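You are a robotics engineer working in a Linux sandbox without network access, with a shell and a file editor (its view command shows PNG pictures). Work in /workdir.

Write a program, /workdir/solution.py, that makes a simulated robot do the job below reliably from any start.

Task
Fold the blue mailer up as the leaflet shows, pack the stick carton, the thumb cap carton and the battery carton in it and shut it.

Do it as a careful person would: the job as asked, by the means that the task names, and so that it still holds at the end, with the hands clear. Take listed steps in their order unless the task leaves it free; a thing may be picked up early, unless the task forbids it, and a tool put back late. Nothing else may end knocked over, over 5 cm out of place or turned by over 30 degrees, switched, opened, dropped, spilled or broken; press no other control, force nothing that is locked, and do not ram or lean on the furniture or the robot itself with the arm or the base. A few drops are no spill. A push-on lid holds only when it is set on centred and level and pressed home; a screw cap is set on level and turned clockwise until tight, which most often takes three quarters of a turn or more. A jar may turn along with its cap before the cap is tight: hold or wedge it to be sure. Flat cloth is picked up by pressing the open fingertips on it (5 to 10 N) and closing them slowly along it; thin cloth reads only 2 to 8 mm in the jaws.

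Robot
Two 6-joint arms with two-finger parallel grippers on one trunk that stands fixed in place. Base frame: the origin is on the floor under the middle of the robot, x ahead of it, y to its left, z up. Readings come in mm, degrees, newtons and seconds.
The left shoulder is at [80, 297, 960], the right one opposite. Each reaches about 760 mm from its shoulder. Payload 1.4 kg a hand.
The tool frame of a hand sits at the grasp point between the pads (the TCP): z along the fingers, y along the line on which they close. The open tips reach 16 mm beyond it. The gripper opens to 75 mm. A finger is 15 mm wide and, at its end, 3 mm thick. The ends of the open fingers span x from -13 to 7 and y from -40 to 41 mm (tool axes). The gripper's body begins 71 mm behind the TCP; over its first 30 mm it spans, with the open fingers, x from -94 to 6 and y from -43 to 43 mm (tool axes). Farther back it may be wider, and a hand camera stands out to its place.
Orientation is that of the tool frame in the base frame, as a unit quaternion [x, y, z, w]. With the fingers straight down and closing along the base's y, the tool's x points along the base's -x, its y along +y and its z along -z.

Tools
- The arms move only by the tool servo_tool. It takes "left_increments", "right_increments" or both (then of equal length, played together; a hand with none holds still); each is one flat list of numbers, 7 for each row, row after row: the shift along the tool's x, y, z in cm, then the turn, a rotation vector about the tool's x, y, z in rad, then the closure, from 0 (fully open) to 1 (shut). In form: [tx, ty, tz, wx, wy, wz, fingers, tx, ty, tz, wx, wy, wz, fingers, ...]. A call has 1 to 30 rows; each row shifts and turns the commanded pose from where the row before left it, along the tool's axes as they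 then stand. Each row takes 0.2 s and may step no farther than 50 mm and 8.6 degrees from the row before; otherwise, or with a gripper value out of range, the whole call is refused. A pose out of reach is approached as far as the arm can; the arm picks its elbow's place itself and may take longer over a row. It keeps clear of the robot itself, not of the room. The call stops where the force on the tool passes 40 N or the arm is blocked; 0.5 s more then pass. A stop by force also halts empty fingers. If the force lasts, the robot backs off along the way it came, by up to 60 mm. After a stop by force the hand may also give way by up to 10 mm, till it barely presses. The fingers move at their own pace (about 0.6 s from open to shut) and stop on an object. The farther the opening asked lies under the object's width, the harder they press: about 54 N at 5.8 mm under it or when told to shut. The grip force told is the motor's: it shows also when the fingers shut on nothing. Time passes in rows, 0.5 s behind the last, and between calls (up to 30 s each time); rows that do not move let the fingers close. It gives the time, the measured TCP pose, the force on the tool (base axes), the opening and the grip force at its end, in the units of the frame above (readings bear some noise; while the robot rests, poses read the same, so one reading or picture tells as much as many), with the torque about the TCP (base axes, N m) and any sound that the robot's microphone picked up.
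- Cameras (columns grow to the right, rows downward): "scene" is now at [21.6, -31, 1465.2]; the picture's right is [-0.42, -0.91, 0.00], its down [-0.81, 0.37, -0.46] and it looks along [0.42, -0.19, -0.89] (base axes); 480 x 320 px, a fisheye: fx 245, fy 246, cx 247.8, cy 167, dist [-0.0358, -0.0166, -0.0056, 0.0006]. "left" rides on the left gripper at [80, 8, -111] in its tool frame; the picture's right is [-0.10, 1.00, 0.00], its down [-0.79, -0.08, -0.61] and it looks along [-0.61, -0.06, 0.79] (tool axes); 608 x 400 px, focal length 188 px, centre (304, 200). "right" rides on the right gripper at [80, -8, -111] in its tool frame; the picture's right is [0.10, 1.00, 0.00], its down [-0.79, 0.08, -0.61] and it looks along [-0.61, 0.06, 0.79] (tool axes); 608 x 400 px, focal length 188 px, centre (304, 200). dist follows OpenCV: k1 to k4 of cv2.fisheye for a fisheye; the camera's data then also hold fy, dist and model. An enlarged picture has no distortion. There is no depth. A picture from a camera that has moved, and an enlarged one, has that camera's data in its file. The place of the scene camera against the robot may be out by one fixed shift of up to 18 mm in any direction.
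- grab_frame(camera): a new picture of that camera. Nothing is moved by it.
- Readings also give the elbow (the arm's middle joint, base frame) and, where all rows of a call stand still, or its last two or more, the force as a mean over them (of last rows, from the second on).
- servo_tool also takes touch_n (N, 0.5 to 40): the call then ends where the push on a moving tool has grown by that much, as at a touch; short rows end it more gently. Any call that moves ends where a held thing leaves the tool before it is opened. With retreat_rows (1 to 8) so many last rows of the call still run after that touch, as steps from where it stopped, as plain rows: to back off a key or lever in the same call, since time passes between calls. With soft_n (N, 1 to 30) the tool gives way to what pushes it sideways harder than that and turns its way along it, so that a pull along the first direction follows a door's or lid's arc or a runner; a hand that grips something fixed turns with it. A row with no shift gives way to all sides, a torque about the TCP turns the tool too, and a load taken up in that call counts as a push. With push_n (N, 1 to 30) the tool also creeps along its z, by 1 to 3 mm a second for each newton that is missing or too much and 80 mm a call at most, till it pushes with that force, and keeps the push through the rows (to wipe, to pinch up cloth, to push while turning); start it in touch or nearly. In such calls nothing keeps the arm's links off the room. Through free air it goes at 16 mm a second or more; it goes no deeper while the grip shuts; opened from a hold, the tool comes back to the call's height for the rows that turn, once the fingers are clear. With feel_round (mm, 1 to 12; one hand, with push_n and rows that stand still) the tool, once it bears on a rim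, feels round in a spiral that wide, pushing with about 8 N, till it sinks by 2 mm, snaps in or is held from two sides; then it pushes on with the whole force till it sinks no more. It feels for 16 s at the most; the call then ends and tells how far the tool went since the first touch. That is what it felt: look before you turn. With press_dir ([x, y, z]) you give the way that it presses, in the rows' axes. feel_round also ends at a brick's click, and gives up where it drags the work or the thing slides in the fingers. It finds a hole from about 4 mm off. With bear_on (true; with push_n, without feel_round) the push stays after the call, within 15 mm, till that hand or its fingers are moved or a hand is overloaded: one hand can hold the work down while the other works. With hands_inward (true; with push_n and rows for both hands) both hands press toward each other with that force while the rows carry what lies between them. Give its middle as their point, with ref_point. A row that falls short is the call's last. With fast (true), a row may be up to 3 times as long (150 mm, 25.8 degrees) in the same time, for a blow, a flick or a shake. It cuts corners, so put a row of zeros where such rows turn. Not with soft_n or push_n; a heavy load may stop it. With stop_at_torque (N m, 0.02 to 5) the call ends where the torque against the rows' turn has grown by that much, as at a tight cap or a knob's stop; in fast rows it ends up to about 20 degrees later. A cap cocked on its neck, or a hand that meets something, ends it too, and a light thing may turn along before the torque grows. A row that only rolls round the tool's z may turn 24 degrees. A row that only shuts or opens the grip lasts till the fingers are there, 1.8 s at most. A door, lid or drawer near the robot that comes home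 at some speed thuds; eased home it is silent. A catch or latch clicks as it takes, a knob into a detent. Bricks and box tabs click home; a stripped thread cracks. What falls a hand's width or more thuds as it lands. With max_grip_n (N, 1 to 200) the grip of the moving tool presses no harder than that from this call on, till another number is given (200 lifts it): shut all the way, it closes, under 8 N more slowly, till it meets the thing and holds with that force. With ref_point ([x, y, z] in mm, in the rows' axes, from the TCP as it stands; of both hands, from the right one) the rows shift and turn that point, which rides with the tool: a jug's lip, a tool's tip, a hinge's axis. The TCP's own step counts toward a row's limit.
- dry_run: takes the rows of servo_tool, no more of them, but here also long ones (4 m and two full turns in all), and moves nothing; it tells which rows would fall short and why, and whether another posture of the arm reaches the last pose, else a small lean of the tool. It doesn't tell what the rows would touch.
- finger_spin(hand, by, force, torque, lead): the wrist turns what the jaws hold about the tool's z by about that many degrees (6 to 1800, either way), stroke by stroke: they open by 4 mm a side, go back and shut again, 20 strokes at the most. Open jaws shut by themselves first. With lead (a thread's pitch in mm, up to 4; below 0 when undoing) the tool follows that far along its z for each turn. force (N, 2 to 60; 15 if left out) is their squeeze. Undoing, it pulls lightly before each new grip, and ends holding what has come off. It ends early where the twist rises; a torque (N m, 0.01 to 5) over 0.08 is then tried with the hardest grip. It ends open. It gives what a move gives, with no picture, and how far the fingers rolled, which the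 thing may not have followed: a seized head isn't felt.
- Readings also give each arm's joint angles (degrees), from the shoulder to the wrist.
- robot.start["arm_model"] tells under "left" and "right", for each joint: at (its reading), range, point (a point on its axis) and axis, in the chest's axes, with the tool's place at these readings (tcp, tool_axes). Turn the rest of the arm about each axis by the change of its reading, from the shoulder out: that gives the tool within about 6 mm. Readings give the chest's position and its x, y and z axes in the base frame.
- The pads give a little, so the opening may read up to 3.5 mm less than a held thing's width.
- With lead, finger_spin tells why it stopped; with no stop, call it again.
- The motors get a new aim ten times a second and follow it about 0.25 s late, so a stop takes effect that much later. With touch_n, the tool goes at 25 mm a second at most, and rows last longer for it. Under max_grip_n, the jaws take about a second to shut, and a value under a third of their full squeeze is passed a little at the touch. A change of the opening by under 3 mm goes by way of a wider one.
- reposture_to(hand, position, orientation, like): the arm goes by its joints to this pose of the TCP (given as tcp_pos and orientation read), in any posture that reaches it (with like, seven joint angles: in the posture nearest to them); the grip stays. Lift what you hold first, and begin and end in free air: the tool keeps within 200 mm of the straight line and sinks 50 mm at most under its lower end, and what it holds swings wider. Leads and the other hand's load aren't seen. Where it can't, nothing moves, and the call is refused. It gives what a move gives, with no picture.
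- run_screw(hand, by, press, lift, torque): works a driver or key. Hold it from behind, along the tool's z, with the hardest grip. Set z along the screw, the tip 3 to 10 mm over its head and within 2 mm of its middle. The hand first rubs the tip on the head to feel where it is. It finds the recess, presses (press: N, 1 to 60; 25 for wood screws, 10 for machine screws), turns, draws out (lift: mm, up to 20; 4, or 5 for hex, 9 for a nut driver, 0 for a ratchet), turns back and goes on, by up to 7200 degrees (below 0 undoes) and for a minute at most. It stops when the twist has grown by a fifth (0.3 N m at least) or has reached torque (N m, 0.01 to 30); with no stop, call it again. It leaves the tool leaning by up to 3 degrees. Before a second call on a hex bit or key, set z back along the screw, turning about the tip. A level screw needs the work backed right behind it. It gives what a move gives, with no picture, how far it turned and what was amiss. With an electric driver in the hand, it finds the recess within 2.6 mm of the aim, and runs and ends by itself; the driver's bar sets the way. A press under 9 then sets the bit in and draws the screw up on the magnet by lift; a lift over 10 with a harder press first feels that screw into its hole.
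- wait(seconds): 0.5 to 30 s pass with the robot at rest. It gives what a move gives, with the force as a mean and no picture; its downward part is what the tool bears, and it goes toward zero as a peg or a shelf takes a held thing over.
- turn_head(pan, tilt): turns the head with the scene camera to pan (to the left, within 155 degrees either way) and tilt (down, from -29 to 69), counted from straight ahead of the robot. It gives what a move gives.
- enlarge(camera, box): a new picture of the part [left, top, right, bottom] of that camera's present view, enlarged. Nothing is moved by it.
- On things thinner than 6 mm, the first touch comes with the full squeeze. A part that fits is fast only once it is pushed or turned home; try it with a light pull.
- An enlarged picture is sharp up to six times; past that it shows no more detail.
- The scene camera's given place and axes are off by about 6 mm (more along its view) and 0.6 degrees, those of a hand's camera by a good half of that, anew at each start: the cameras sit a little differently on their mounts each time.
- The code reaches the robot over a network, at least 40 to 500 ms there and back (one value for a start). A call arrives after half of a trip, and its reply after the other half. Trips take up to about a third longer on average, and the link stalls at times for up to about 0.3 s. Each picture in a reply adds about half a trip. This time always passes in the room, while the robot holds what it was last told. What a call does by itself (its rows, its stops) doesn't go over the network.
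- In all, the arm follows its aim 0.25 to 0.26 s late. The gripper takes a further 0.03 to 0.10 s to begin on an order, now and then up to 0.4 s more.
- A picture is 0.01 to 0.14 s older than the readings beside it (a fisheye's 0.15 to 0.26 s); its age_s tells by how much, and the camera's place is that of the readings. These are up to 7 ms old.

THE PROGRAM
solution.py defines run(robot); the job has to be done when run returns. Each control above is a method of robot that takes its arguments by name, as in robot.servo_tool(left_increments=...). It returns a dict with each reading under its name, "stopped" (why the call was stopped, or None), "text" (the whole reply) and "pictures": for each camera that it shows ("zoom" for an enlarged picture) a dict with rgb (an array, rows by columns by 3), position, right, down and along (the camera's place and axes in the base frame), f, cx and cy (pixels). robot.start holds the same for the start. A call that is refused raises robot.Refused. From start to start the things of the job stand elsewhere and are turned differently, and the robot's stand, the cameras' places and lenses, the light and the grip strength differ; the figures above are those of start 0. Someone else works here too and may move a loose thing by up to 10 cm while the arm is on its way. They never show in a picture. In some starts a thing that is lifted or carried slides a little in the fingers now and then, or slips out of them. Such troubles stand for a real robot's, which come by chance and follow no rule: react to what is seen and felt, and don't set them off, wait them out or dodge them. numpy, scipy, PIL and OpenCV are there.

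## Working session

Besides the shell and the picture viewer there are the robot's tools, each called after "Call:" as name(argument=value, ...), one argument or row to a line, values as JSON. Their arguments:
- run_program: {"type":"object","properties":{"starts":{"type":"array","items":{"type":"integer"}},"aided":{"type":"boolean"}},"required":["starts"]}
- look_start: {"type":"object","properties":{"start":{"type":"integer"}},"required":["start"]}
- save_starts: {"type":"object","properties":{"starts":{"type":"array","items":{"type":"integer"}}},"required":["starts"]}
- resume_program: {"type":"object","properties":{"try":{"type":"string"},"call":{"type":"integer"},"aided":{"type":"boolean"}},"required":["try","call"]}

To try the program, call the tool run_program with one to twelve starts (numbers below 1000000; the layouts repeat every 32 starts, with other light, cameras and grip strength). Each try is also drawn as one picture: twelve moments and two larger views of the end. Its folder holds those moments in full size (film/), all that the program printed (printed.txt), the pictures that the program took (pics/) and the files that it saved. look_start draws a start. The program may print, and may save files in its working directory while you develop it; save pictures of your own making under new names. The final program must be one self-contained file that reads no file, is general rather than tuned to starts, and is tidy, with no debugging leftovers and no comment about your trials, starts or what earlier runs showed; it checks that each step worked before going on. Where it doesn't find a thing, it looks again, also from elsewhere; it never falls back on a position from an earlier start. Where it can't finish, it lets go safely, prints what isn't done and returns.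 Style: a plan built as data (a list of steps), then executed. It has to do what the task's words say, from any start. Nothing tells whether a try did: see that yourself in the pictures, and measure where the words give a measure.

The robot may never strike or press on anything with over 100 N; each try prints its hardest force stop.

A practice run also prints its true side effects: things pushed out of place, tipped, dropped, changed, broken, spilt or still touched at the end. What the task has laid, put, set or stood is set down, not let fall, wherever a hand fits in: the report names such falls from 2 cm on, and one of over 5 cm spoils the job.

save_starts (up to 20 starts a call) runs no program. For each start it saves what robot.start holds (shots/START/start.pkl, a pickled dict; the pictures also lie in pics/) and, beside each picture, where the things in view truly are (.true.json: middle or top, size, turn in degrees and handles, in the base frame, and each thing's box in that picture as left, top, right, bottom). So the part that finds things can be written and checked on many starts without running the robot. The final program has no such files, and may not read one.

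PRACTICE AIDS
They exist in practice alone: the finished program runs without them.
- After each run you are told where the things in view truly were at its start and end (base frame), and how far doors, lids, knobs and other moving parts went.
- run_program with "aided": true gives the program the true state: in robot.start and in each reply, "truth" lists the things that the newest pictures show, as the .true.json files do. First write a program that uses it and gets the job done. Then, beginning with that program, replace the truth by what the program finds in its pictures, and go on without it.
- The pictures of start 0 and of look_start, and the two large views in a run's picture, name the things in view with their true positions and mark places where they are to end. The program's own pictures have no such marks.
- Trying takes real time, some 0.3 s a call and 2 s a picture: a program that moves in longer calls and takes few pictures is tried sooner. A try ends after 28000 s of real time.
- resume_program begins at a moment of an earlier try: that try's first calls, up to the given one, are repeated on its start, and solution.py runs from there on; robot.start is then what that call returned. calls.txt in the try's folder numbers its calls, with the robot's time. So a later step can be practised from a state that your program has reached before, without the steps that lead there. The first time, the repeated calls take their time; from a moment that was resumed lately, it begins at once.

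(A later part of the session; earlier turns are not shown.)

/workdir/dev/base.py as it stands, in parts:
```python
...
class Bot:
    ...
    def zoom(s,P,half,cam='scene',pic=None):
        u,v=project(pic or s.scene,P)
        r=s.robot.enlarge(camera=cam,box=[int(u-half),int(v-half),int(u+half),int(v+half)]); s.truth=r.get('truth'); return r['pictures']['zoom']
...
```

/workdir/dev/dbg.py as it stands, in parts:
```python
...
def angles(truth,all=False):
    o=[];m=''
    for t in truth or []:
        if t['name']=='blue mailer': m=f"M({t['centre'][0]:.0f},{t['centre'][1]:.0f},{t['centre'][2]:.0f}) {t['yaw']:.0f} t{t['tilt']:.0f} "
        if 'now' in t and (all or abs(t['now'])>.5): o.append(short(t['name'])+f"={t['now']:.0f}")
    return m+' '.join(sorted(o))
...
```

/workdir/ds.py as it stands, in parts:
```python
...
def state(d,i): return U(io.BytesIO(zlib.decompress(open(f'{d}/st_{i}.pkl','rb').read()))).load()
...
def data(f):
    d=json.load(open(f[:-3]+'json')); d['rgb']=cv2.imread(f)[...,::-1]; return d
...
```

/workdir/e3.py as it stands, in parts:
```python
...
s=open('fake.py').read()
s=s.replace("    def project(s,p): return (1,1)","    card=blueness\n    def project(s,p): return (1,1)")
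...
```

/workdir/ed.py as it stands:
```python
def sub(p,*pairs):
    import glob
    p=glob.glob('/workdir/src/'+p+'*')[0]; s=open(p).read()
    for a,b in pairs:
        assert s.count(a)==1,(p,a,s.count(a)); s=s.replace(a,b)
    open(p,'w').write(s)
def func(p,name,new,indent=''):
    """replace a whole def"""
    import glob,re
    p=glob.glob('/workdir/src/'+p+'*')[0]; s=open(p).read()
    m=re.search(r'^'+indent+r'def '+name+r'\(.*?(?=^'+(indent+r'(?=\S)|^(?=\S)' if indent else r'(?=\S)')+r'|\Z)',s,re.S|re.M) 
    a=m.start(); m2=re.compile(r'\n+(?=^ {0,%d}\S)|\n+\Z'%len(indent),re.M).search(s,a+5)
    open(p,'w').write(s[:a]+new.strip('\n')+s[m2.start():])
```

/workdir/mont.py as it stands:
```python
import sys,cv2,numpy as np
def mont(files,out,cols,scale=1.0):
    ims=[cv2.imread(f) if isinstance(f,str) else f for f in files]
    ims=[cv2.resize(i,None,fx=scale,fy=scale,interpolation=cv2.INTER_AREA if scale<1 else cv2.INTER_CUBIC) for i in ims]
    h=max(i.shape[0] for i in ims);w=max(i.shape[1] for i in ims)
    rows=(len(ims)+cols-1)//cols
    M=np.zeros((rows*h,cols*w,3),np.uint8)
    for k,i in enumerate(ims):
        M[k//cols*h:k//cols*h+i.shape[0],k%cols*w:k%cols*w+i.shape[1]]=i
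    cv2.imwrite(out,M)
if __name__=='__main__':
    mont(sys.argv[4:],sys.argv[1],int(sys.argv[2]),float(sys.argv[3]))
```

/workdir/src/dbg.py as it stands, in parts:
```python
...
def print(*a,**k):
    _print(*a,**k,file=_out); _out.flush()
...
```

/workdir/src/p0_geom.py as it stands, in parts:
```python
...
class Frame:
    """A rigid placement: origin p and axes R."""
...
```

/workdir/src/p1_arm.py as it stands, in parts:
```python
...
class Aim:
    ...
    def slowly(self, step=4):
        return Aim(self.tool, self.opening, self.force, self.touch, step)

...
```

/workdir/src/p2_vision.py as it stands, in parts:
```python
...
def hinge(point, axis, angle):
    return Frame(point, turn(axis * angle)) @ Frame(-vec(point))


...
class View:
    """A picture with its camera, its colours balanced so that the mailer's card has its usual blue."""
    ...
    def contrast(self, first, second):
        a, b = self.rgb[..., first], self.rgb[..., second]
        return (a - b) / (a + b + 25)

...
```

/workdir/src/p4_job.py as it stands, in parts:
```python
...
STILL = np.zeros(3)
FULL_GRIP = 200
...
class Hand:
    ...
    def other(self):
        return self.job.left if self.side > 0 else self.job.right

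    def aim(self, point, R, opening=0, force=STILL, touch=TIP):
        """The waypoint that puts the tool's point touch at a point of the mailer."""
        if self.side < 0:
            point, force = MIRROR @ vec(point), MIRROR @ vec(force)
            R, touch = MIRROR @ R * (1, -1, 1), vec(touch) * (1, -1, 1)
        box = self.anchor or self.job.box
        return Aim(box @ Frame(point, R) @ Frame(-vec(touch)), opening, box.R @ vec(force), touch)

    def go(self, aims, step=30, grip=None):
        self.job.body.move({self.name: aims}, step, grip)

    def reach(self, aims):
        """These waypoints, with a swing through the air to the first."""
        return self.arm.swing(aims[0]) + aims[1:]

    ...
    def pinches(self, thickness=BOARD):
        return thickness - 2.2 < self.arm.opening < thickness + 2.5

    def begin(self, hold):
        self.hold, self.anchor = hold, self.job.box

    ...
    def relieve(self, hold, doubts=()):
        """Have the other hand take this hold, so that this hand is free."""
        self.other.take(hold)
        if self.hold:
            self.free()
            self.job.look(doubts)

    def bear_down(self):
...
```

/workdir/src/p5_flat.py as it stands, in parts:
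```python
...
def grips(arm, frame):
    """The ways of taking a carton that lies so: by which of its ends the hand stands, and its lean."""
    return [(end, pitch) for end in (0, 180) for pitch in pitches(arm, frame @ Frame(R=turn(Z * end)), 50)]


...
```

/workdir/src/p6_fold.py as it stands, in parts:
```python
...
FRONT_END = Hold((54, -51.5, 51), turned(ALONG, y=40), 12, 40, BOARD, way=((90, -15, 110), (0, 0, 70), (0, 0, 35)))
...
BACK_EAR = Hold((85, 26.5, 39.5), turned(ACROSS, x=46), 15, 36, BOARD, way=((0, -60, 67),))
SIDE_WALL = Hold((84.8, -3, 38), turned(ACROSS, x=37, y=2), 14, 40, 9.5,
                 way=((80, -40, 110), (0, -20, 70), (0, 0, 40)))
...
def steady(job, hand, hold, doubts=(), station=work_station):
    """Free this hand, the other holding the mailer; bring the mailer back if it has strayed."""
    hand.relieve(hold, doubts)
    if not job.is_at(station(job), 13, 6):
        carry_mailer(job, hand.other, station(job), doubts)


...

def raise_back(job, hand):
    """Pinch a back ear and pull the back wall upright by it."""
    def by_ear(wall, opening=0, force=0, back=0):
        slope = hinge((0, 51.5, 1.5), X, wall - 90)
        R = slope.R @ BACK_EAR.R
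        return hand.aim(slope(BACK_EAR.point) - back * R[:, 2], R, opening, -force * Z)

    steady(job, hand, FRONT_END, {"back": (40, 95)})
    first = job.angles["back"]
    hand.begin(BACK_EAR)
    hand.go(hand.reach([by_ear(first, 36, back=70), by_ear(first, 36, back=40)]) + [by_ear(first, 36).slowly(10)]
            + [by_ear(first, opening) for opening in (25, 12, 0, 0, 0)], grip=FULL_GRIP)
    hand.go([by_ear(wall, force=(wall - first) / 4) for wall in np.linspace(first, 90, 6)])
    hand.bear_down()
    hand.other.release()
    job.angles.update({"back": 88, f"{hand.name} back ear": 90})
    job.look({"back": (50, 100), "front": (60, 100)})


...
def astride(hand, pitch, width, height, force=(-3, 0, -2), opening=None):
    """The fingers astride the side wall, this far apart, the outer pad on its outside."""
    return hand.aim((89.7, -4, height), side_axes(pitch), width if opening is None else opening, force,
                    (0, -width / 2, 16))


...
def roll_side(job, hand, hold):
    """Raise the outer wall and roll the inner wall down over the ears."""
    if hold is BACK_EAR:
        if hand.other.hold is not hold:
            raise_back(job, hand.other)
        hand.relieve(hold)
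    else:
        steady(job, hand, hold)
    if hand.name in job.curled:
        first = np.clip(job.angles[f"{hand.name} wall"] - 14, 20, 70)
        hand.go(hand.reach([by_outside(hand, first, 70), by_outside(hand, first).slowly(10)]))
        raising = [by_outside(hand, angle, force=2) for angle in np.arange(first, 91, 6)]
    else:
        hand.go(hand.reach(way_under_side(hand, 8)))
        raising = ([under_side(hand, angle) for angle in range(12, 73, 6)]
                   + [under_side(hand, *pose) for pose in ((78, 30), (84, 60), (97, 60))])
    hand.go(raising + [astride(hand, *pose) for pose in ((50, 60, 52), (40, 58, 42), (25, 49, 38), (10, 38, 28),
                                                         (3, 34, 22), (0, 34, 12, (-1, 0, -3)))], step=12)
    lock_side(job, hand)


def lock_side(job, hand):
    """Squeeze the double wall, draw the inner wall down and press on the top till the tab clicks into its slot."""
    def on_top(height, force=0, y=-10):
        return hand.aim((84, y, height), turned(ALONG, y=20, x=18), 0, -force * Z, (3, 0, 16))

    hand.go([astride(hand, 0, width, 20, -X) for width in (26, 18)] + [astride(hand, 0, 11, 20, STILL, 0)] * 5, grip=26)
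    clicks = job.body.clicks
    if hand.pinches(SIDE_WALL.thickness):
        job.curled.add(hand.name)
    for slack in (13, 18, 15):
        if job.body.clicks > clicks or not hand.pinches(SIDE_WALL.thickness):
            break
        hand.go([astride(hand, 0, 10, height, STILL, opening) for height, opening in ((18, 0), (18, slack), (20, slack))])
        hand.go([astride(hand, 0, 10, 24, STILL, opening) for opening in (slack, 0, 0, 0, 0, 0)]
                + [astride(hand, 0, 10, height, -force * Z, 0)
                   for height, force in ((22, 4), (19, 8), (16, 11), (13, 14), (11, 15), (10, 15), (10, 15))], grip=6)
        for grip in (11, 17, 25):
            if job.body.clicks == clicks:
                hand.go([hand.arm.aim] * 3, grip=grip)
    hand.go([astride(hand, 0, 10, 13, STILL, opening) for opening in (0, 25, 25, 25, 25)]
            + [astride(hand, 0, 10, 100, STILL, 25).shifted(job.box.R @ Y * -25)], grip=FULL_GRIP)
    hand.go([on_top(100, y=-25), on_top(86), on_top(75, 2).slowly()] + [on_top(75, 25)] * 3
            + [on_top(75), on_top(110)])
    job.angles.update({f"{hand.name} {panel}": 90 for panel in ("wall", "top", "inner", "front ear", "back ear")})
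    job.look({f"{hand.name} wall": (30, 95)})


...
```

```bash
cd /workdir && for d in runs/101_start* runs/104_start*; do echo -n "$d "; awk '/^13 /{f=1} /^15 /{f=0} f' $d/log.txt | grep -E "look.*BW.*FW|l roll_side.*LWT|click" | head -3 | sed -E 's/ +/ /g' | tr '\n' '|' | cut -c1-200; echo; done; echo; for d in runs/101_start* runs/104_start*; do echo -n "$d "; awk '/^16 /{f=1} /^17 /{f=0} f' $d/log.txt | grep -E "r roll_side.*RWT|click|!" | head -3 | sed -E 's/ +/ /g' | tr '\n' '|' | cut -c1-200; echo; done
```

```text
runs/101_start0  look 238 e(-0,3,-1) BW=91/90 FW=90/92 mis0| 242 l roll_side [-3. 3. 5.] F [ 4. -2. 11.] w34.1 M(390,8,3) LIW=91 LOW=90 LWT=68| >> 246 heard: click|

runs/101_start1  look 227 e(1,1,0) BW=90/90 FW=89/90 mis0| 231 l roll_side [-6. 3. 3.] F [ 2. -2. 4.] w33.4 M(396,17,1) LBE=90 LIW=61 LOW=90 LWT=99| >> 234 heard: click|

runs/101_start10 
runs/101_start13  look 264 e(0,3,-0) BW=90/89 FW=85/87 mis49| 268 l roll_side [-5. 0. 2.] F [ 2. -1. 3.] w34.6 M(392,1,4) LBE=90 LFE=90 LIW=61 LOW=90 LWT=98 RBE=95| >> 271 heard: click|

runs/101_start16  look 217 e(1,2,-1) BW=90/90 FW=88/89 mis49| 221 l roll_side [ 4. 14. 11.] F [ 3. -0. 7.] w33.0 M(410,21,-8) FW=85 LBE=90 LIW=64 LOW=90 LWT=96 RBE=82| >> 225 heard: click|

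runs/101_start20  look 220 e(0,-3,1) BW=90/91 FW=94/91 mis48| 224 l roll_side [-6. 3. 3.] F [ 3. -4. 8.] w33.8 M(388,13,5) LBE=90 LIW=61 LOW=90 LWT=98 RBE=94| >> 227 heard: click|

runs/101_start22  look 237 e(-0,2,0) BW=90/90 FW=89/89 mis0| 241 l roll_side [-6. 1. 2.] F [ 1. -1. 4.] w33.7 M(390,-2,2) LBE=90 LIW=60 LOW=90 LWT=99 RBE=94| 253 l roll_side [-4. -3. 0.] F [ 4. -2. 7.] w34.0 M(388,-2,

runs/101_start25  look 205 e(0,2,-0) BW=89/89 FW=91/91 mis49| 209 l roll_side [-4. 6. 4.] F [ 3. -2. 6.] w33.6 M(403,23,-4) LBE=90 LIW=92 LOW=90 LWT=68| 221 l roll_side [-37. 21. 23.] F [-3. -3. 10.] w33.1 M(399,19,-6

runs/101_start29  look 249 e(1,2,0) BW=90/90 FW=83/83 mis0| 267 l roll_side [-5. 2. 3.] F [ 3. -3. 7.] w33.8 M(398,23,0) LBE=90 LFE=90 LIW=71 LOW=90 LWT=89 RBE=94| >> 270 heard: click|

runs/101_start3  look 232 e(1,-1,0) BW=90/90 FW=85/84 mis0| 236 l roll_side [-4. 1. 2.] F [ 2. -1. 4.] w33.9 M(386,10,2) LBE=90 LFE=94 LIW=69 LOW=90 LWT=90| >> 239 heard: click|

runs/101_start31  look 294 e(0,4,1) BW=91/91 FW=87/89 mis643| 298 l roll_side [-3. 4. 2.] F [ 4. -3. 6.] w34.1 M(391,19,1) LBE=90 LIW=60 LOW=90 LWT=99| >> 301 heard: click|

runs/101_start9  look 261 e(1,2,0) BW=90/89 FW=90/91 mis0| 265 l roll_side [-3. 2. 1.] F [ 3. -1. 7.] w31.6 M(390,7,3) LBE=90 LFE=92 LIW=63 LOW=90 LWT=98| >> 268 heard: click|

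runs/104_start64  look 216 e(1,3,0) BW=91/90 FW=90/91| 222 l roll_side [ 2. 12. 13.] F [5. 0. 9.] w33.8 M(425,0,-13) FW=86 LBE=90 LFE=90 LIW=57 LOW=90 LWT=98 RBE=83 RFE=95| 235 l roll_side [ 9. 10. 7.] F [ 6. -2. 7.] 

runs/104_start66  look 184 e(1,3,-0) BW=90/89 FW=89/90| 189 l roll_side [-4. 2. 1.] F [ 2. -1. 7.] w34.1 M(403,10,4) LBE=90 LIW=61 LOW=90 LWT=98 RBE=94| >> 192 heard: click|

runs/104_start68 
runs/104_start70  look 211 e(0,2,-0) BW=91/91 FW=89/89| 216 l roll_side [-2. 4. 3.] F [ 3. -3. 8.] w32.9 M(413,17,0) LIW=94 LOW=90 LWT=66| 240 l roll_side [-3. -2. 2.] F [ 3. -4. 10.] w34.6 M(407,12,4) LIW=103 LOW=90 

runs/104_start76 
runs/104_start81  look 213 e(0,4,0) BW=89/88 FW=89/91| 218 l roll_side [-5. 2. 1.] F [-0. -1. 5.] w33.8 M(407,22,1) LBE=90 LIW=60 LOW=90 LWT=98 RBE=94| >> 221 heard: click|

runs/104_start83  look 353 e(-1,1,1) BW=91/90 FW=91/91| 359 l roll_side [ 1. 9. 10.] F [ 4. -0. 7.] w34.3 M(422,20,-10) FW=85 LBE=90 LFE=90 LIW=59 LOW=90 LWT=98 RBE=84 RFE=86| 372 l roll_side [-2. -2. -0.] F [ 2. -2. 

runs/104_start87  look 195 e(1,3,-0) BW=90/89 FW=89/90| 200 l roll_side [-3. -0. 2.] F [ 1. -2. 6.] w31.9 M(397,9,4) LBE=90 LFE=90 LIW=63 LOW=90 LWT=98 RBE=95| >> 208 heard: click|

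runs/104_start88  look 163 e(0,2,-0) BW=90/89 FW=89/91| 168 l roll_side [-3. -0. 2.] F [ 2. -0. 7.] w34.0 M(405,5,4) LBE=90 LIW=60 LOW=90 LWT=98 RBE=93| >> 171 heard: click|

runs/104_start91  look 242 e(-0,0,0) BW=90/90 FW=90/90| 247 l roll_side [-2. 4. 2.] F [ 1. -2. 6.] w32.0 M(404,26,3) LBE=90 LIW=62 LOW=90 LWT=99| >> 250 heard: click|

runs/104_start92  look 234 e(1,1,-1) BW=90/90 FW=88/89| 239 l roll_side [-5. 2. 3.] F [ 4. -4. 7.] w34.8 M(408,12,6) LBE=90 LIW=60 LOW=90 LWT=99 RBE=93| >> 242 heard: click|

runs/104_start94  look 222 e(1,2,-0) BW=90/89 FW=88/90| 227 l roll_side [-4. -2. 1.] F [ 1. -1. 3.] w33.8 M(402,18,3) LBE=89 LFE=90 LIW=61 LOW=89 LWT=98 RBE=94| >> 230 heard: click|


runs/101_start0  271 r roll_side [0. 2. 2.] F [2. 1. 2.] w32.0 M(385,8,2) RBE=90 RIW=61 ROW=90 RWT=99| >> 274 heard: click|

runs/101_start1  254 r roll_side [-4. 1. 3.] F [ 2. -0. 2.] w34.1 M(389,26,-1) RBE=90 RIW=58 ROW=90 RWT=99| >> 257 heard: click|

runs/101_start10 
runs/101_start13  291 r roll_side [-4. 2. -0.] F [ 1. -1. 2.] w34.2 M(389,7,4) RBE=90 RFE=92 RIW=60 ROW=90 RWT=98| >> 296 heard: click|

runs/101_start16  246 r roll_side [1. 4. 1.] F [ 2. -1. 6.] w34.2 M(385,21,0) RBE=90 RFE=90 RIW=73 ROW=90 RWT=86| >> 251 heard: click|

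runs/101_start20  247 r roll_side [-1. 6. 2.] F [ 1. -2. 4.] w34.2 M(388,14,4) RBE=90 RIW=60 ROW=90 RWT=98| >> 250 heard: click|

runs/101_start22  276 r roll_side [-4. 5. 1.] F [-0. 1. 3.] w34.3 M(389,6,3) RBE=90 RIW=60 ROW=90 RWT=98| >> 279 heard: click|

runs/101_start25 
runs/101_start29  293 r roll_side [ 0. -0. -2.] F [ 2. -1. 2.] w32.1 M(394,26,-2) RBE=90 RFE=90 RIW=71 ROW=90 RWT=91| >> 298 heard: click|

runs/101_start3  ! failed 262 a pose was out of reach ['roll_side:1540', '_go3:1885'] M(389,12,-1) RBE=90 RIW=66 ROW=90 RWT=91| ! check 267 M(388,12,-2) | ! failed 268 a pose was out of reach ['roll_side:1537', 'stea

runs/101_start31  321 r roll_side [-1. 4. 2.] F [ 4. -0. 5.] w32.5 M(388,23,1) RIW=63 ROW=89 RWT=98| >> 324 heard: click|

runs/101_start9  288 r roll_side [-1. 4. 1.] F [ 2. -2. 4.] w33.9 M(388,7,5) RBE=90 RIW=60 ROW=90 RWT=99| >> 291 heard: click|

runs/104_start64 
runs/104_start66  212 r roll_side [-0. 3. 4.] F [ 3. -2. 4.] w32.3 M(405,12,6) RBE=90 RIW=60 ROW=90 RWT=99| >> 215 heard: click|

runs/104_start68 
runs/104_start70 
runs/104_start76 
runs/104_start81  241 r roll_side [-4. 7. 5.] F [ 4. -2. 6.] w28.1 M(409,35,4) RBE=90 RIW=68 ROW=90 RWT=94| >> 244 heard: click|

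runs/104_start83  401 r roll_side [-4. 2. 0.] F [ 2. -1. 2.] w33.8 M(400,24,2) RFE=90 RIW=70 ROW=90 RWT=90| >> 404 heard: click|

runs/104_start87  228 r roll_side [-5. 3. 3.] F [ 3. -3. 3.] w34.1 M(396,18,4) RBE=90 RIW=59 ROW=90 RWT=99| >> 234 heard: click|

runs/104_start88  191 r roll_side [-3. 4. 4.] F [ 1. -1. 4.] w32.9 M(404,13,6) RBE=90 RIW=59 ROW=90 RWT=99| >> 194 heard: click|

runs/104_start91  270 r roll_side [-1. 4. 4.] F [ 2. -2. 5.] w33.5 M(405,30,4) RBE=90 RIW=59 ROW=90 RWT=99| >> 273 heard: click|

runs/104_start92  265 r roll_side [-2. 3. 5.] F [ 4. -2. 5.] w33.9 M(396,20,1) RBE=90 RIW=59 ROW=90 RWT=99| >> 273 heard: click|

runs/104_start94  250 r roll_side [-6. 3. 2.] F [1. 0. 3.] w34.0 M(395,35,2) RBE=90 RIW=59 ROW=90 RWT=99| >> 253 heard: click|
```

```bash
cd /workdir && python3 - <<'E'
from ed import *
sub('p6',
('''def raise_back(job, hand):
    """Pinch a back ear and pull the back wall upright by it."""
    def by_ear(wall, opening=0, force=0, back=0):
        slope = hinge((0, 51.5, 1.5), X, wall - 90)
        R = slope.R @ BACK_EAR.R
        return hand.aim(slope(BACK_EAR.point) - back * R[:, 2], R, opening, -force * Z)

    steady(job, hand, FRONT_END, {"back": (40, 95)})
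    first = job.angles["back"]
    hand.begin(BACK_EAR)
    hand.go(hand.reach([by_ear(first, 36, back=70), by_ear(first, 36, back=40)]) + [by_ear(first, 36).slowly(10)]
            + [by_ear(first, opening) for opening in (25, 12, 0, 0, 0)], grip=FULL_GRIP)
    hand.go([by_ear(wall, force=(wall - first) / 4) for wall in np.linspace(first, 90, 6)])
''','''def by_ear(hand, wall, opening=0, force=0, back=0):
    """The fingers about a back ear, the back wall being raised by this angle."""
    slope = hinge((0, 51.5, 1.5), X, wall - 90)
    R = slope.R @ BACK_EAR.R
    return hand.aim(slope(BACK_EAR.point) - back * R[:, 2], R, opening, -force * Z)


def raise_back(job, hand):
    """Pinch a back ear and pull the back wall upright by it."""
    steady(job, hand, FRONT_END, {"back": (40, 95)})
    first = job.angles["back"]
    hand.begin(BACK_EAR)
    hand.go(hand.reach([by_ear(hand, first, 36, back=back) for back in (70, 40)]) + [by_ear(hand, first, 36).slowly(10)]
            + [by_ear(hand, first, opening) for opening in (25, 12, 0, 0, 0)], grip=FULL_GRIP)
    hand.go([by_ear(hand, wall, force=(wall - first) / 4) for wall in np.linspace(first, 90, 6)])
'''),
('''    """Raise the outer wall and roll the inner wall down over the ears."""
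    if hold is BACK_EAR:
        if hand.other.hold is not hold:
            raise_back(job, hand.other)
        hand.relieve(hold)
''','''    """Raise the outer wall and roll the inner wall down over the ears; the back wall leans the lid out of its way."""
    holder = hand.other
    if hold is BACK_EAR:
        if holder.hold is not hold:
            raise_back(job, holder)
        hand.relieve(hold)
        holder.go([by_ear(holder, wall, force=13) for wall in (87, 84, 82)])
'''),
('''(3, 34, 22), (0, 34, 12, (-1, 0, -3)))], step=12)
''','''(3, 34, 22), (0, 34, 12, (-1, 0, -3)))], step=12)
    holder.bear_down()
'''),
('''    for slack in (13, 18, 15):
        if job.body.clicks > clicks or not hand.pinches(SIDE_WALL.thickness):
            break
        hand.go([astride(hand, 0, 10, height, STILL, opening) for height, opening in ((18, 0), (18, slack), (20, slack))])
        hand.go([astride(hand, 0, 10, 24, STILL, opening) for opening in (slack, 0, 0, 0, 0, 0)]
                + [astride(hand, 0, 10, height, -force * Z, 0)
                   for height, force in ((22, 4), (19, 8), (16, 11), (13, 14), (11, 15), (10, 15), (10, 15))], grip=6)
        for grip in (11, 17, 25):
            if job.body.clicks == clicks:
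                hand.go([hand.arm.aim] * 3, grip=grip)
''','''    for slack, start, press, grips in ((13, 24, 15, (6, 11, 17, 25)), (18, 24, 15, (6, 11, 17, 25)),
                                       (15, 34, 18, (10, 20)), (15, 38, 20, (15, 25))):
        if job.body.clicks > clicks or not hand.pinches(SIDE_WALL.thickness):
            break
        hand.go([astride(hand, 0, 10, height, STILL, opening) for height, opening in ((18, 0), (18, slack), (20, slack))])
        hand.go([astride(hand, 0, 10, start, STILL, opening) for opening in (slack, 0, 0, 0, 0, 0)]
                + [astride(hand, 0, 10, start - drop, -min(1, 0.2 + drop / 15) * press * Z, 0)
                   for drop in (2, 5, 8, 11, 13, 14, 14)], grip=grips[0])
        for grip in grips[1:]:
            if job.body.clicks == clicks:
                hand.go([hand.arm.aim] * 3, grip=grip)
'''))
E
python3 x3.py
```

```text
 64 gain [1.07 1.05 1.09] wood b-0.30 g[0.11 0.12 0.13] R143 | or g[0.21 0.25 0.29] b-0.44 | wh b-0.05 min174 | gr 0.20 0.18
 66 gain [1.12 1.09 1.08] wood b-0.30 g[0.11 0.12 0.13] R140 | or g[0.19 0.21 0.25] b-0.40 | wh b-0.16 min114 | gr -0.04 0.20
 68 gain [1.06 1.06 1.04] wood b-0.30 g[0.1  0.11 0.12] R150 | or g[0.18 0.21 0.27] b-0.40 | wh b-0.05 min157 | gr 0.22 0.19
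 70 gain [1.08 1.03 0.98] wood b-0.29 g[0.1  0.12 0.13] R139 | or g[0.17 0.26 0.27] b-0.46 | wh b-0.08 min144 | gr 0.18 0.18
 76 gain [0.63 0.62 0.63] wood b-0.26 g[0.09 0.1  0.11] R131 | or g[0.08 0.14 0.18] b-0.30 | wh b-0.01 min148 | gr 0.19 0.15
 81 gain [0.94 0.87 0.85] wood b-0.28 g[0.1  0.11 0.12] R153 | or g[0.19 0.22 0.26] b-0.39 | wh b-0.05 min168 | gr 0.20 0.17
 83 gain [0.91 0.89 0.88] wood b-0.29 g[0.1  0.11 0.12] R127 | or g[0.2  0.24 0.28] b-0.43 | wh b-0.05 min141 | gr 0.20 0.17
 87 gain [0.81 0.83 0.84] wood b-0.28 g[0.1  0.11 0.12] R128 | or g[0.19 0.22 0.25] b-0.40 | wh b-0.04 min159 | gr 0.16 0.17
 88 gain [0.93 0.93 0.95] wood b-0.29 g[0.1  0.12 0.13] R133 | or g[0.27 0.28 0.28] b-0.51 | wh b-0.06 min148 | gr 0.15 0.18
 91 gain [1.03 1.08 1.07] wood b-0.29 g[0.1  0.11 0.12] R153 | or g[0.2  0.25 0.27] b-0.46 | wh b-0.05 min182 | gr 0.20 0.18
 92 gain [0.7  0.74 0.77] wood b-0.27 g[0.09 0.1  0.11] R129 | or g[0.18 0.19 0.25] b-0.37 | wh b-0.05 min125 | gr 0.18 0.18
 94 gain [0.83 0.8  0.74] wood b-0.27 g[0.09 0.1  0.11] R147 | or g[0.16 0.24 0.25] b-0.43 | wh b-0.05 min180 | gr 0.18 0.16
  0 gain [1.03 1.   1.  ] wood b-0.30 g[0.1  0.12 0.13] R137 | or g[0.12 0.14 0.24] b-0.33 | wh b-0.21 min97 | gr -0.09 0.18
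  1 gain [0.88 0.9  0.89] wood b-0.28 g[0.09 0.11 0.12] R144 | or g[0.17 0.2  0.24] b-0.38 | wh b-0.07 min144 | gr 0.15 0.18
 10 gain [1.14 1.08 1.  ] wood b-0.29 g[0.1  0.12 0.13] R160 | or g[0.19 0.23 0.27] b-0.41 | wh b-0.08 min178 | gr 0.18 0.18
 13 gain [0.91 0.94 0.96] wood b-0.28 g[0.09 0.11 0.12] R147 | or g[0.18 0.19 0.24] b-0.36 | wh b-0.05 min166 | gr 0.16 0.17
 16 gain [0.72 0.75 0.76] wood b-0.28 g[0.09 0.11 0.12] R131 | or g[0.18 0.22 0.31] b-0.40 | wh b-0.04 min164 | gr 0.19 0.17
 20 gain [1.04 1.08 1.08] wood b-0.29 g[0.1  0.12 0.13] R146 | or g[0.2  0.23 0.27] b-0.42 | wh b-0.05 min157 | gr 0.18 0.18
 22 gain [0.94 0.93 0.92] wood b-0.29 g[0.1  0.11 0.12] R130 | or g[0.22 0.27 0.29] b-0.48 | wh b-0.06 min132 | gr 0.19 0.18
 25 gain [0.89 0.93 0.93] wood b-0.29 g[0.1  0.11 0.12] R135 | or g[0.2  0.25 0.28] b-0.46 | wh b-0.05 min164 | gr 0.19 0.17
 29 gain [0.96 0.93 0.93] wood b-0.29 g[0.1  0.11 0.13] R132 | or g[0.24 0.27 0.28] b-0.49 | wh b-0.05 min154 | gr 0.16 0.19
  3 gain [0.93 0.92 0.99] wood b-0.28 g[0.1  0.11 0.12] R142 | or g[0.18 0.26 0.27] b-0.47 | wh b-0.04 min185 | gr 0.18 0.18
 31 gain [0.87 0.92 0.95] wood b-0.28 g[0.09 0.1  0.12] R141 | or g[0.17 0.21 0.26] b-0.39 | wh b-0.04 min174 | gr 0.17 0.17
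  9 gain [0.88 0.86 0.83] wood b-0.28 g[0.09 0.11 0.12] R140 | or g[0.19 0.24 0.26] b-0.47 | wh b-0.05 min162 | gr 0.16 0.18
```

```bash
cd /workdir && python3 mont.py /tmp/m.png 3 1 runs/104_start64/pics/067_right.png runs/104_start68/pics/108_right.png runs/104_start87/pics/048_right.png runs/104_start87/pics/059_right.png runs/104_start76/pics/041_scene.png runs/104_start76/pics/077_right.png; grep -h "!" runs/104_start{64,68,76,87}/log.txt | cut -c1-150 | head -30
```

```text
  ! failed 55 the battery carton is not where it was ['clear_cartons:1304', '<genexpr>:1304', 'carry_aside:1240'] M(409,176,-29) 
  ! failed 124 stopped in row 2 (left hand): the force on the tool passed its limit at 40 N (the readings ['lift_front:1431', '_go3:2073'] M(373,51,-3
  ! check 227 M(418,-2,-8) 
  ! check 231 M(418,-1,-8) 
  ! check 240 M(461,52,-42) t21 
  ! check 241 M(462,51,-42) t21 
  ! failed 242 the fingers have not got the card ['roll_side:1638', 'relieve:900', 'take:896'] M(414,7,-64) t22 
  ! check 249 M(361,96,269) t29 
  ! failed 250 a pose was out of reach ['roll_side:1637', 'raise_back:1573', 'steady:1412'] M(361,96,269) t29 
  ! failed 90 the battery carton is not where it was ['clear_cartons:1305', '<genexpr>:1305', 'draw_near:1277'] M(454,231,14) 
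  ! failed 100 the battery carton is not where it was ['clear_cartons:1305', '<genexpr>:1305', 'draw_near:1277'] M(454,231,14) 
  ! failed 110 the battery carton is not where it was ['clear_cartons:1305', '<genexpr>:1305', 'draw_near:1277'] M(454,231,14) 
  ! failed 120 the battery carton is not where it was ['clear_cartons:1305', '<genexpr>:1305', 'draw_near:1277'] M(454,231,14) 
  ! failed 42 the stick carton is not in sight ['clear_cartons:1299', 'find_cartons:1290', 'look_for:1007'] M(430,195,-23) 
  ! failed 52 the stick carton is not in sight ['clear_cartons:1299', 'find_cartons:1290', 'look_for:1007'] M(430,195,-23) 
  ! failed 63 the stick carton is not where it was ['clear_cartons:1304', '<genexpr>:1304', 'carry_aside:1240'] M(430,195,-23) 
  ! failed 76 the stick carton is not in sight ['clear_cartons:1299', 'find_cartons:1290', 'look_for:1007'] M(430,195,-23) 
  ! failed 40 the battery carton is not where it was ['clear_cartons:1304', '<genexpr>:1304', 'carry_aside:1240'] M(428,58,-4) 
  ! failed 50 the battery carton is not where it was ['clear_cartons:1304', '<genexpr>:1304', 'carry_aside:1240'] M(428,58,-4) 
  ! failed 262 the battery carton is not in the fingers ['pack:1349', 'check_held:1169'] M(399,98,22) 
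  ! check 270 M(399,98,22) 
  ! check 371 M(403,17,1) 
  ! check 374 M(403,17,1) 
  ! check 387 M(404,17,1) 
  ! check 390 M(404,17,1) 
  ! check 403 M(406,16,1) 
  ! check 406 M(406,16,1) 
  ! check 419 M(407,15,1) 
```

View /tmp/m.png

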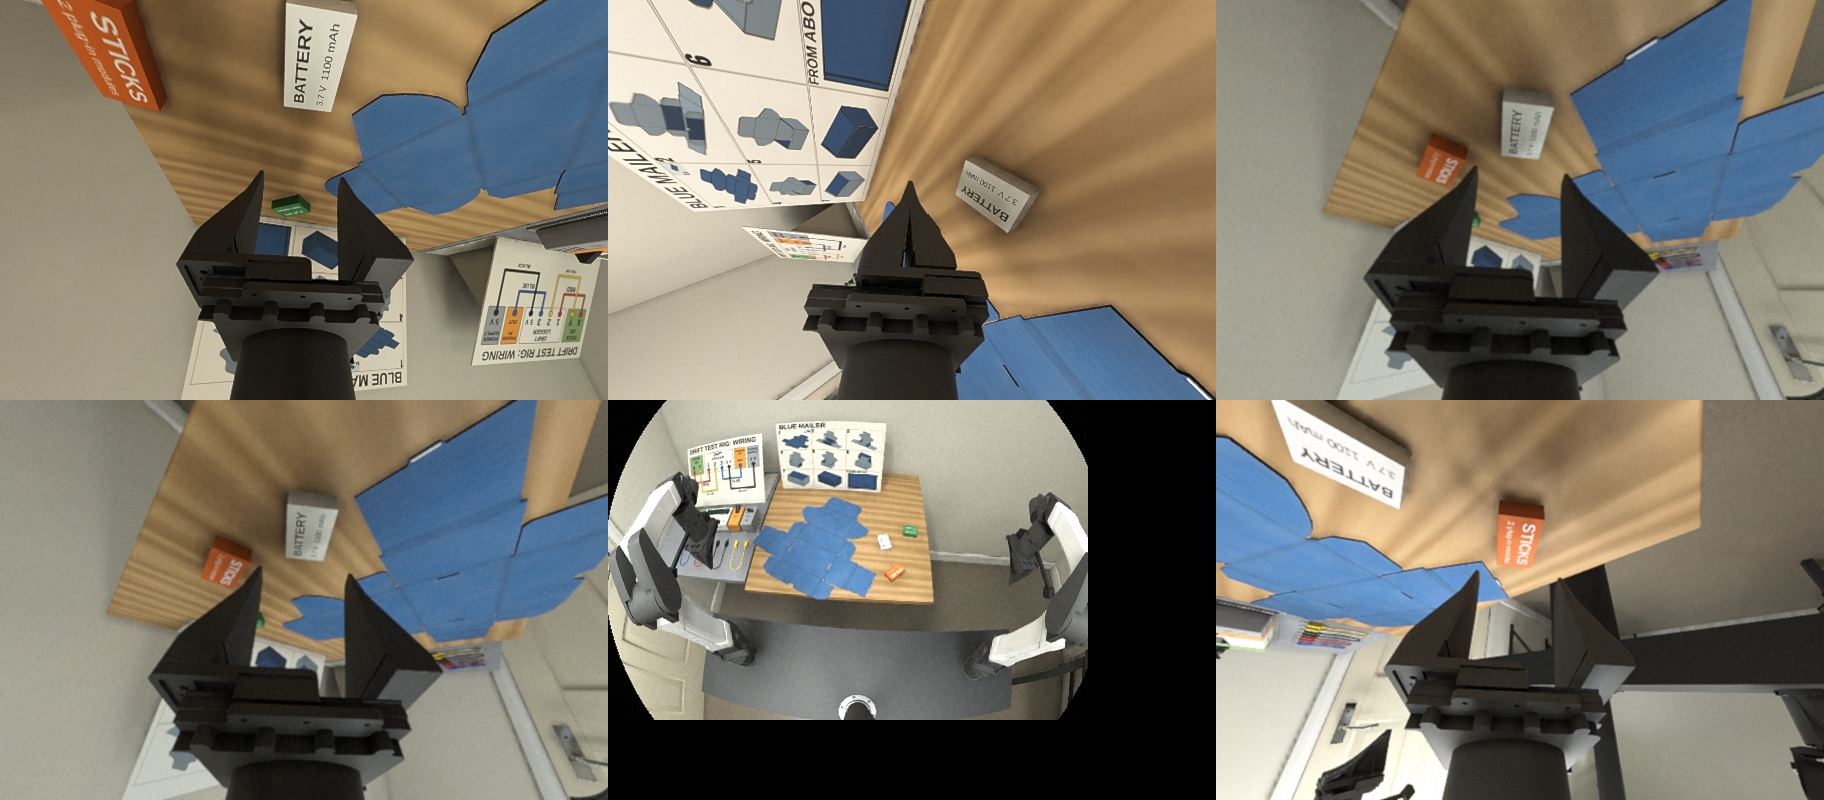

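```bash
cd /workdir && cat > x4.py <<'E'
from ds import *
def masks(v):
    g=v.contrast(0,1); w=(v.blue<-0.2)&(g<0.21)&(g>0)&(v.rgb[...,0]>80)
    tan=np.median(g[w]); R=np.median(v.rgb[...,0][w])
    orange=g>tan*1.45+0.005
    white=(np.abs(v.blue)<0.15)&(v.rgb.min(2)>0.45*R)
    wood=(v.blue<-0.2)&(g>0)&~orange&(v.rgb[...,0]>80)
    im=np.zeros(v.rgb.shape,np.uint8); im[wood]=(60,90,120); im[white]=255; im[orange]=(0,100,255)
    return im,tan,R,np.percentile(g[w],(99,99.9))
fs=['104_start64/pics/067_right','104_start68/pics/108_right','104_start87/pics/048_right','104_start76/pics/041_scene','104_start76/pics/077_right','104_start66/pics/000_scene']
fs+=[f[5:-4] for f in sorted(glob.glob('runs/104_start76/pics/*zoom.png'))[3:6]]
o=[]
for f in fs:
    d='runs/'+f.split('/')[0]; b=state(d,2)[0].body; cam='right' if 'right' in f else 'scene'
    v=View(data('runs/'+f+'.png'),Frame(),b.gains[cam]); im,*s=masks(v); print(f,np.round(s[0],3),s[1],[round(float(x),3) for x in s[2]],b.gains[cam])
    o.append(cv2.resize(im,(608,400)))
cv2.imwrite('/tmp/m.png',np.vstack([np.hstack(o[i:i+3]) for i in (0,3,6)]))
E
python3 x4.py
```

```text
104_start64/pics/067_right 0.114 127.232056 [0.182, 0.206] [0.9 0.9 0.9]
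104_start68/pics/108_right 0.106 138.72806 [0.121, 0.125] [0.9 0.9 0.9]
104_start87/pics/048_right 0.104 113.976685 [0.13, 0.201] [0.8 0.8 0.8]
104_start76/pics/041_scene 0.1 130.95108 [0.176, 0.2] [0.6 0.6 0.6]
104_start76/pics/077_right 0.098 147.55276 [0.148, 0.204] [0.8 0.8 0.8]
104_start66/pics/000_scene 0.121 127.93608 [0.193, 0.208] [1.1 1.1 1.1]
104_start76/pics/073_zoom 0.1 131.4561 [0.122, 0.199] [0.6 0.6 0.6]Traceback (most recent call last):
  File "/workdir/x4.py", line 17, in <module>
    cv2.imwrite('/tmp/m.png',np.vstack([np.hstack(o[i:i+3]) for i in (0,3,6)]))
                             ~~~~~~~~~^^^^^^^^^^^^^^^^^^^^^^^^^^^^^^^^^^^^^^^^
    return _nx.concatenate(arrs, 0, dtype=dtype, casting=casting)
           ~~~~~~~~~~~~~~~^^^^^^^^^^^^^^^^^^^^^^^^^^^^^^^^^^^^^^^
ValueError: all the input array dimensions except for the concatenation axis must match exactly, but along dimension 1, the array at index 0 has size 1824 and the array at index 2 has size 608
```

View /tmp/m.png

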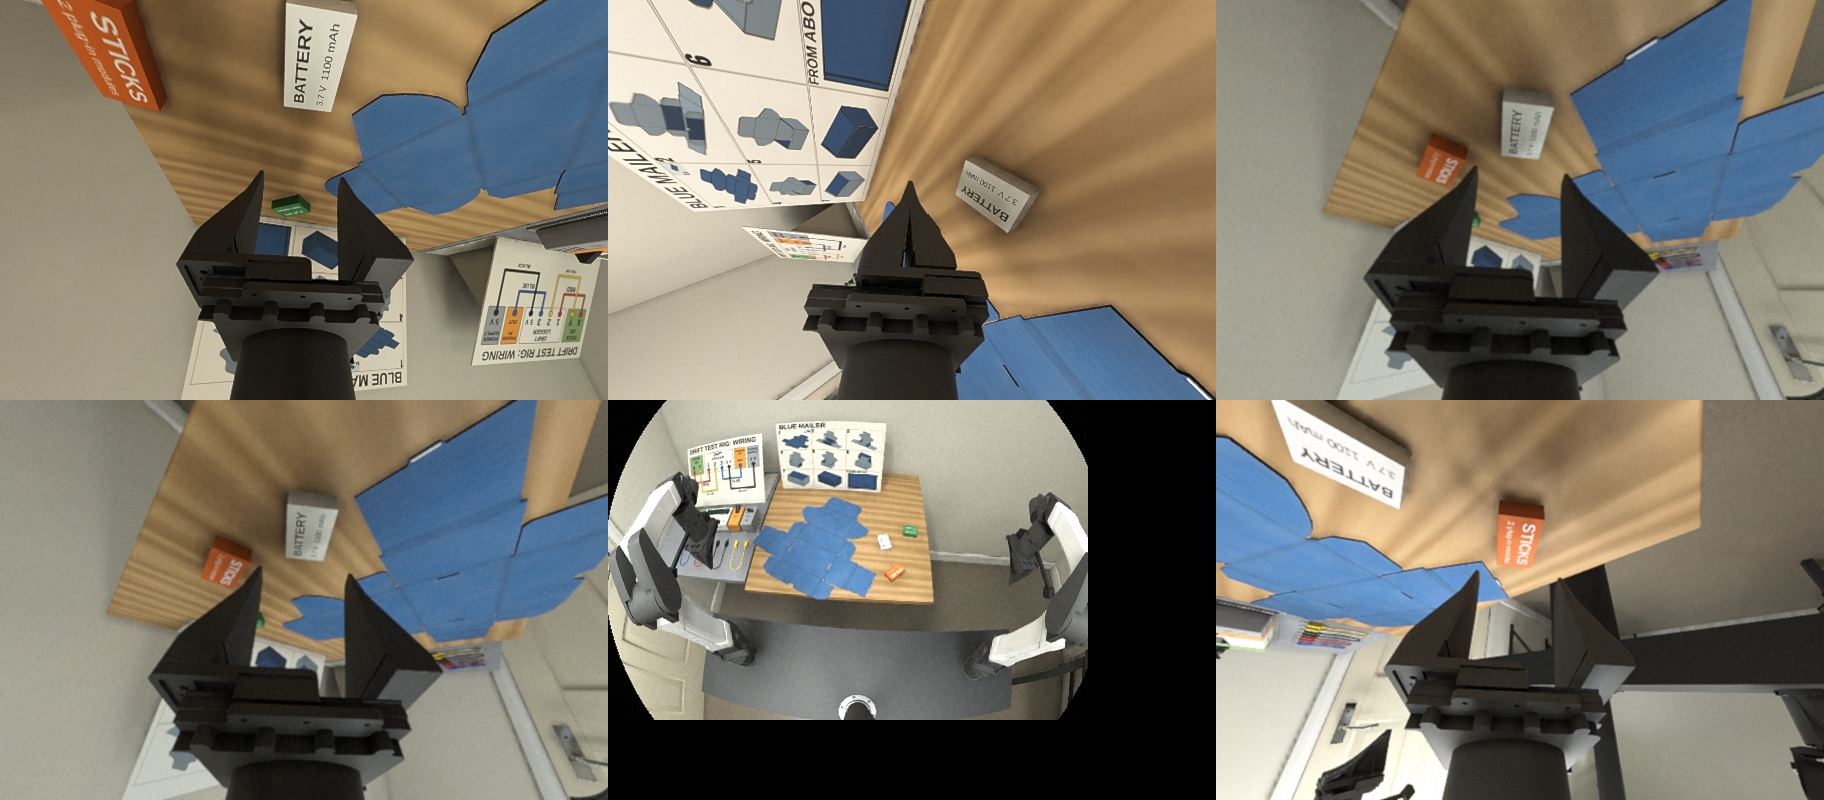

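```bash
cd /workdir && sed -i 's/\[3:6\]\]/[-3:]]/' x4.py && python3 x4.py
```

```text
104_start64/pics/067_right 0.114 127.232056 [0.182, 0.206] [0.9 0.9 0.9]
104_start68/pics/108_right 0.106 138.72806 [0.121, 0.125] [0.9 0.9 0.9]
104_start87/pics/048_right 0.104 113.976685 [0.13, 0.201] [0.8 0.8 0.8]
104_start76/pics/041_scene 0.1 130.95108 [0.176, 0.2] [0.6 0.6 0.6]
104_start76/pics/077_right 0.098 147.55276 [0.148, 0.204] [0.8 0.8 0.8]
104_start66/pics/000_scene 0.121 127.93608 [0.193, 0.208] [1.1 1.1 1.1]
104_start76/pics/040_zoom 0.101 128.48563 [0.18, 0.2] [0.6 0.6 0.6]
104_start76/pics/071_zoom 0.101 127.909256 [0.115, 0.181] [0.6 0.6 0.6]
104_start76/pics/073_zoom 0.1 131.4561 [0.122, 0.199] [0.6 0.6 0.6]
```

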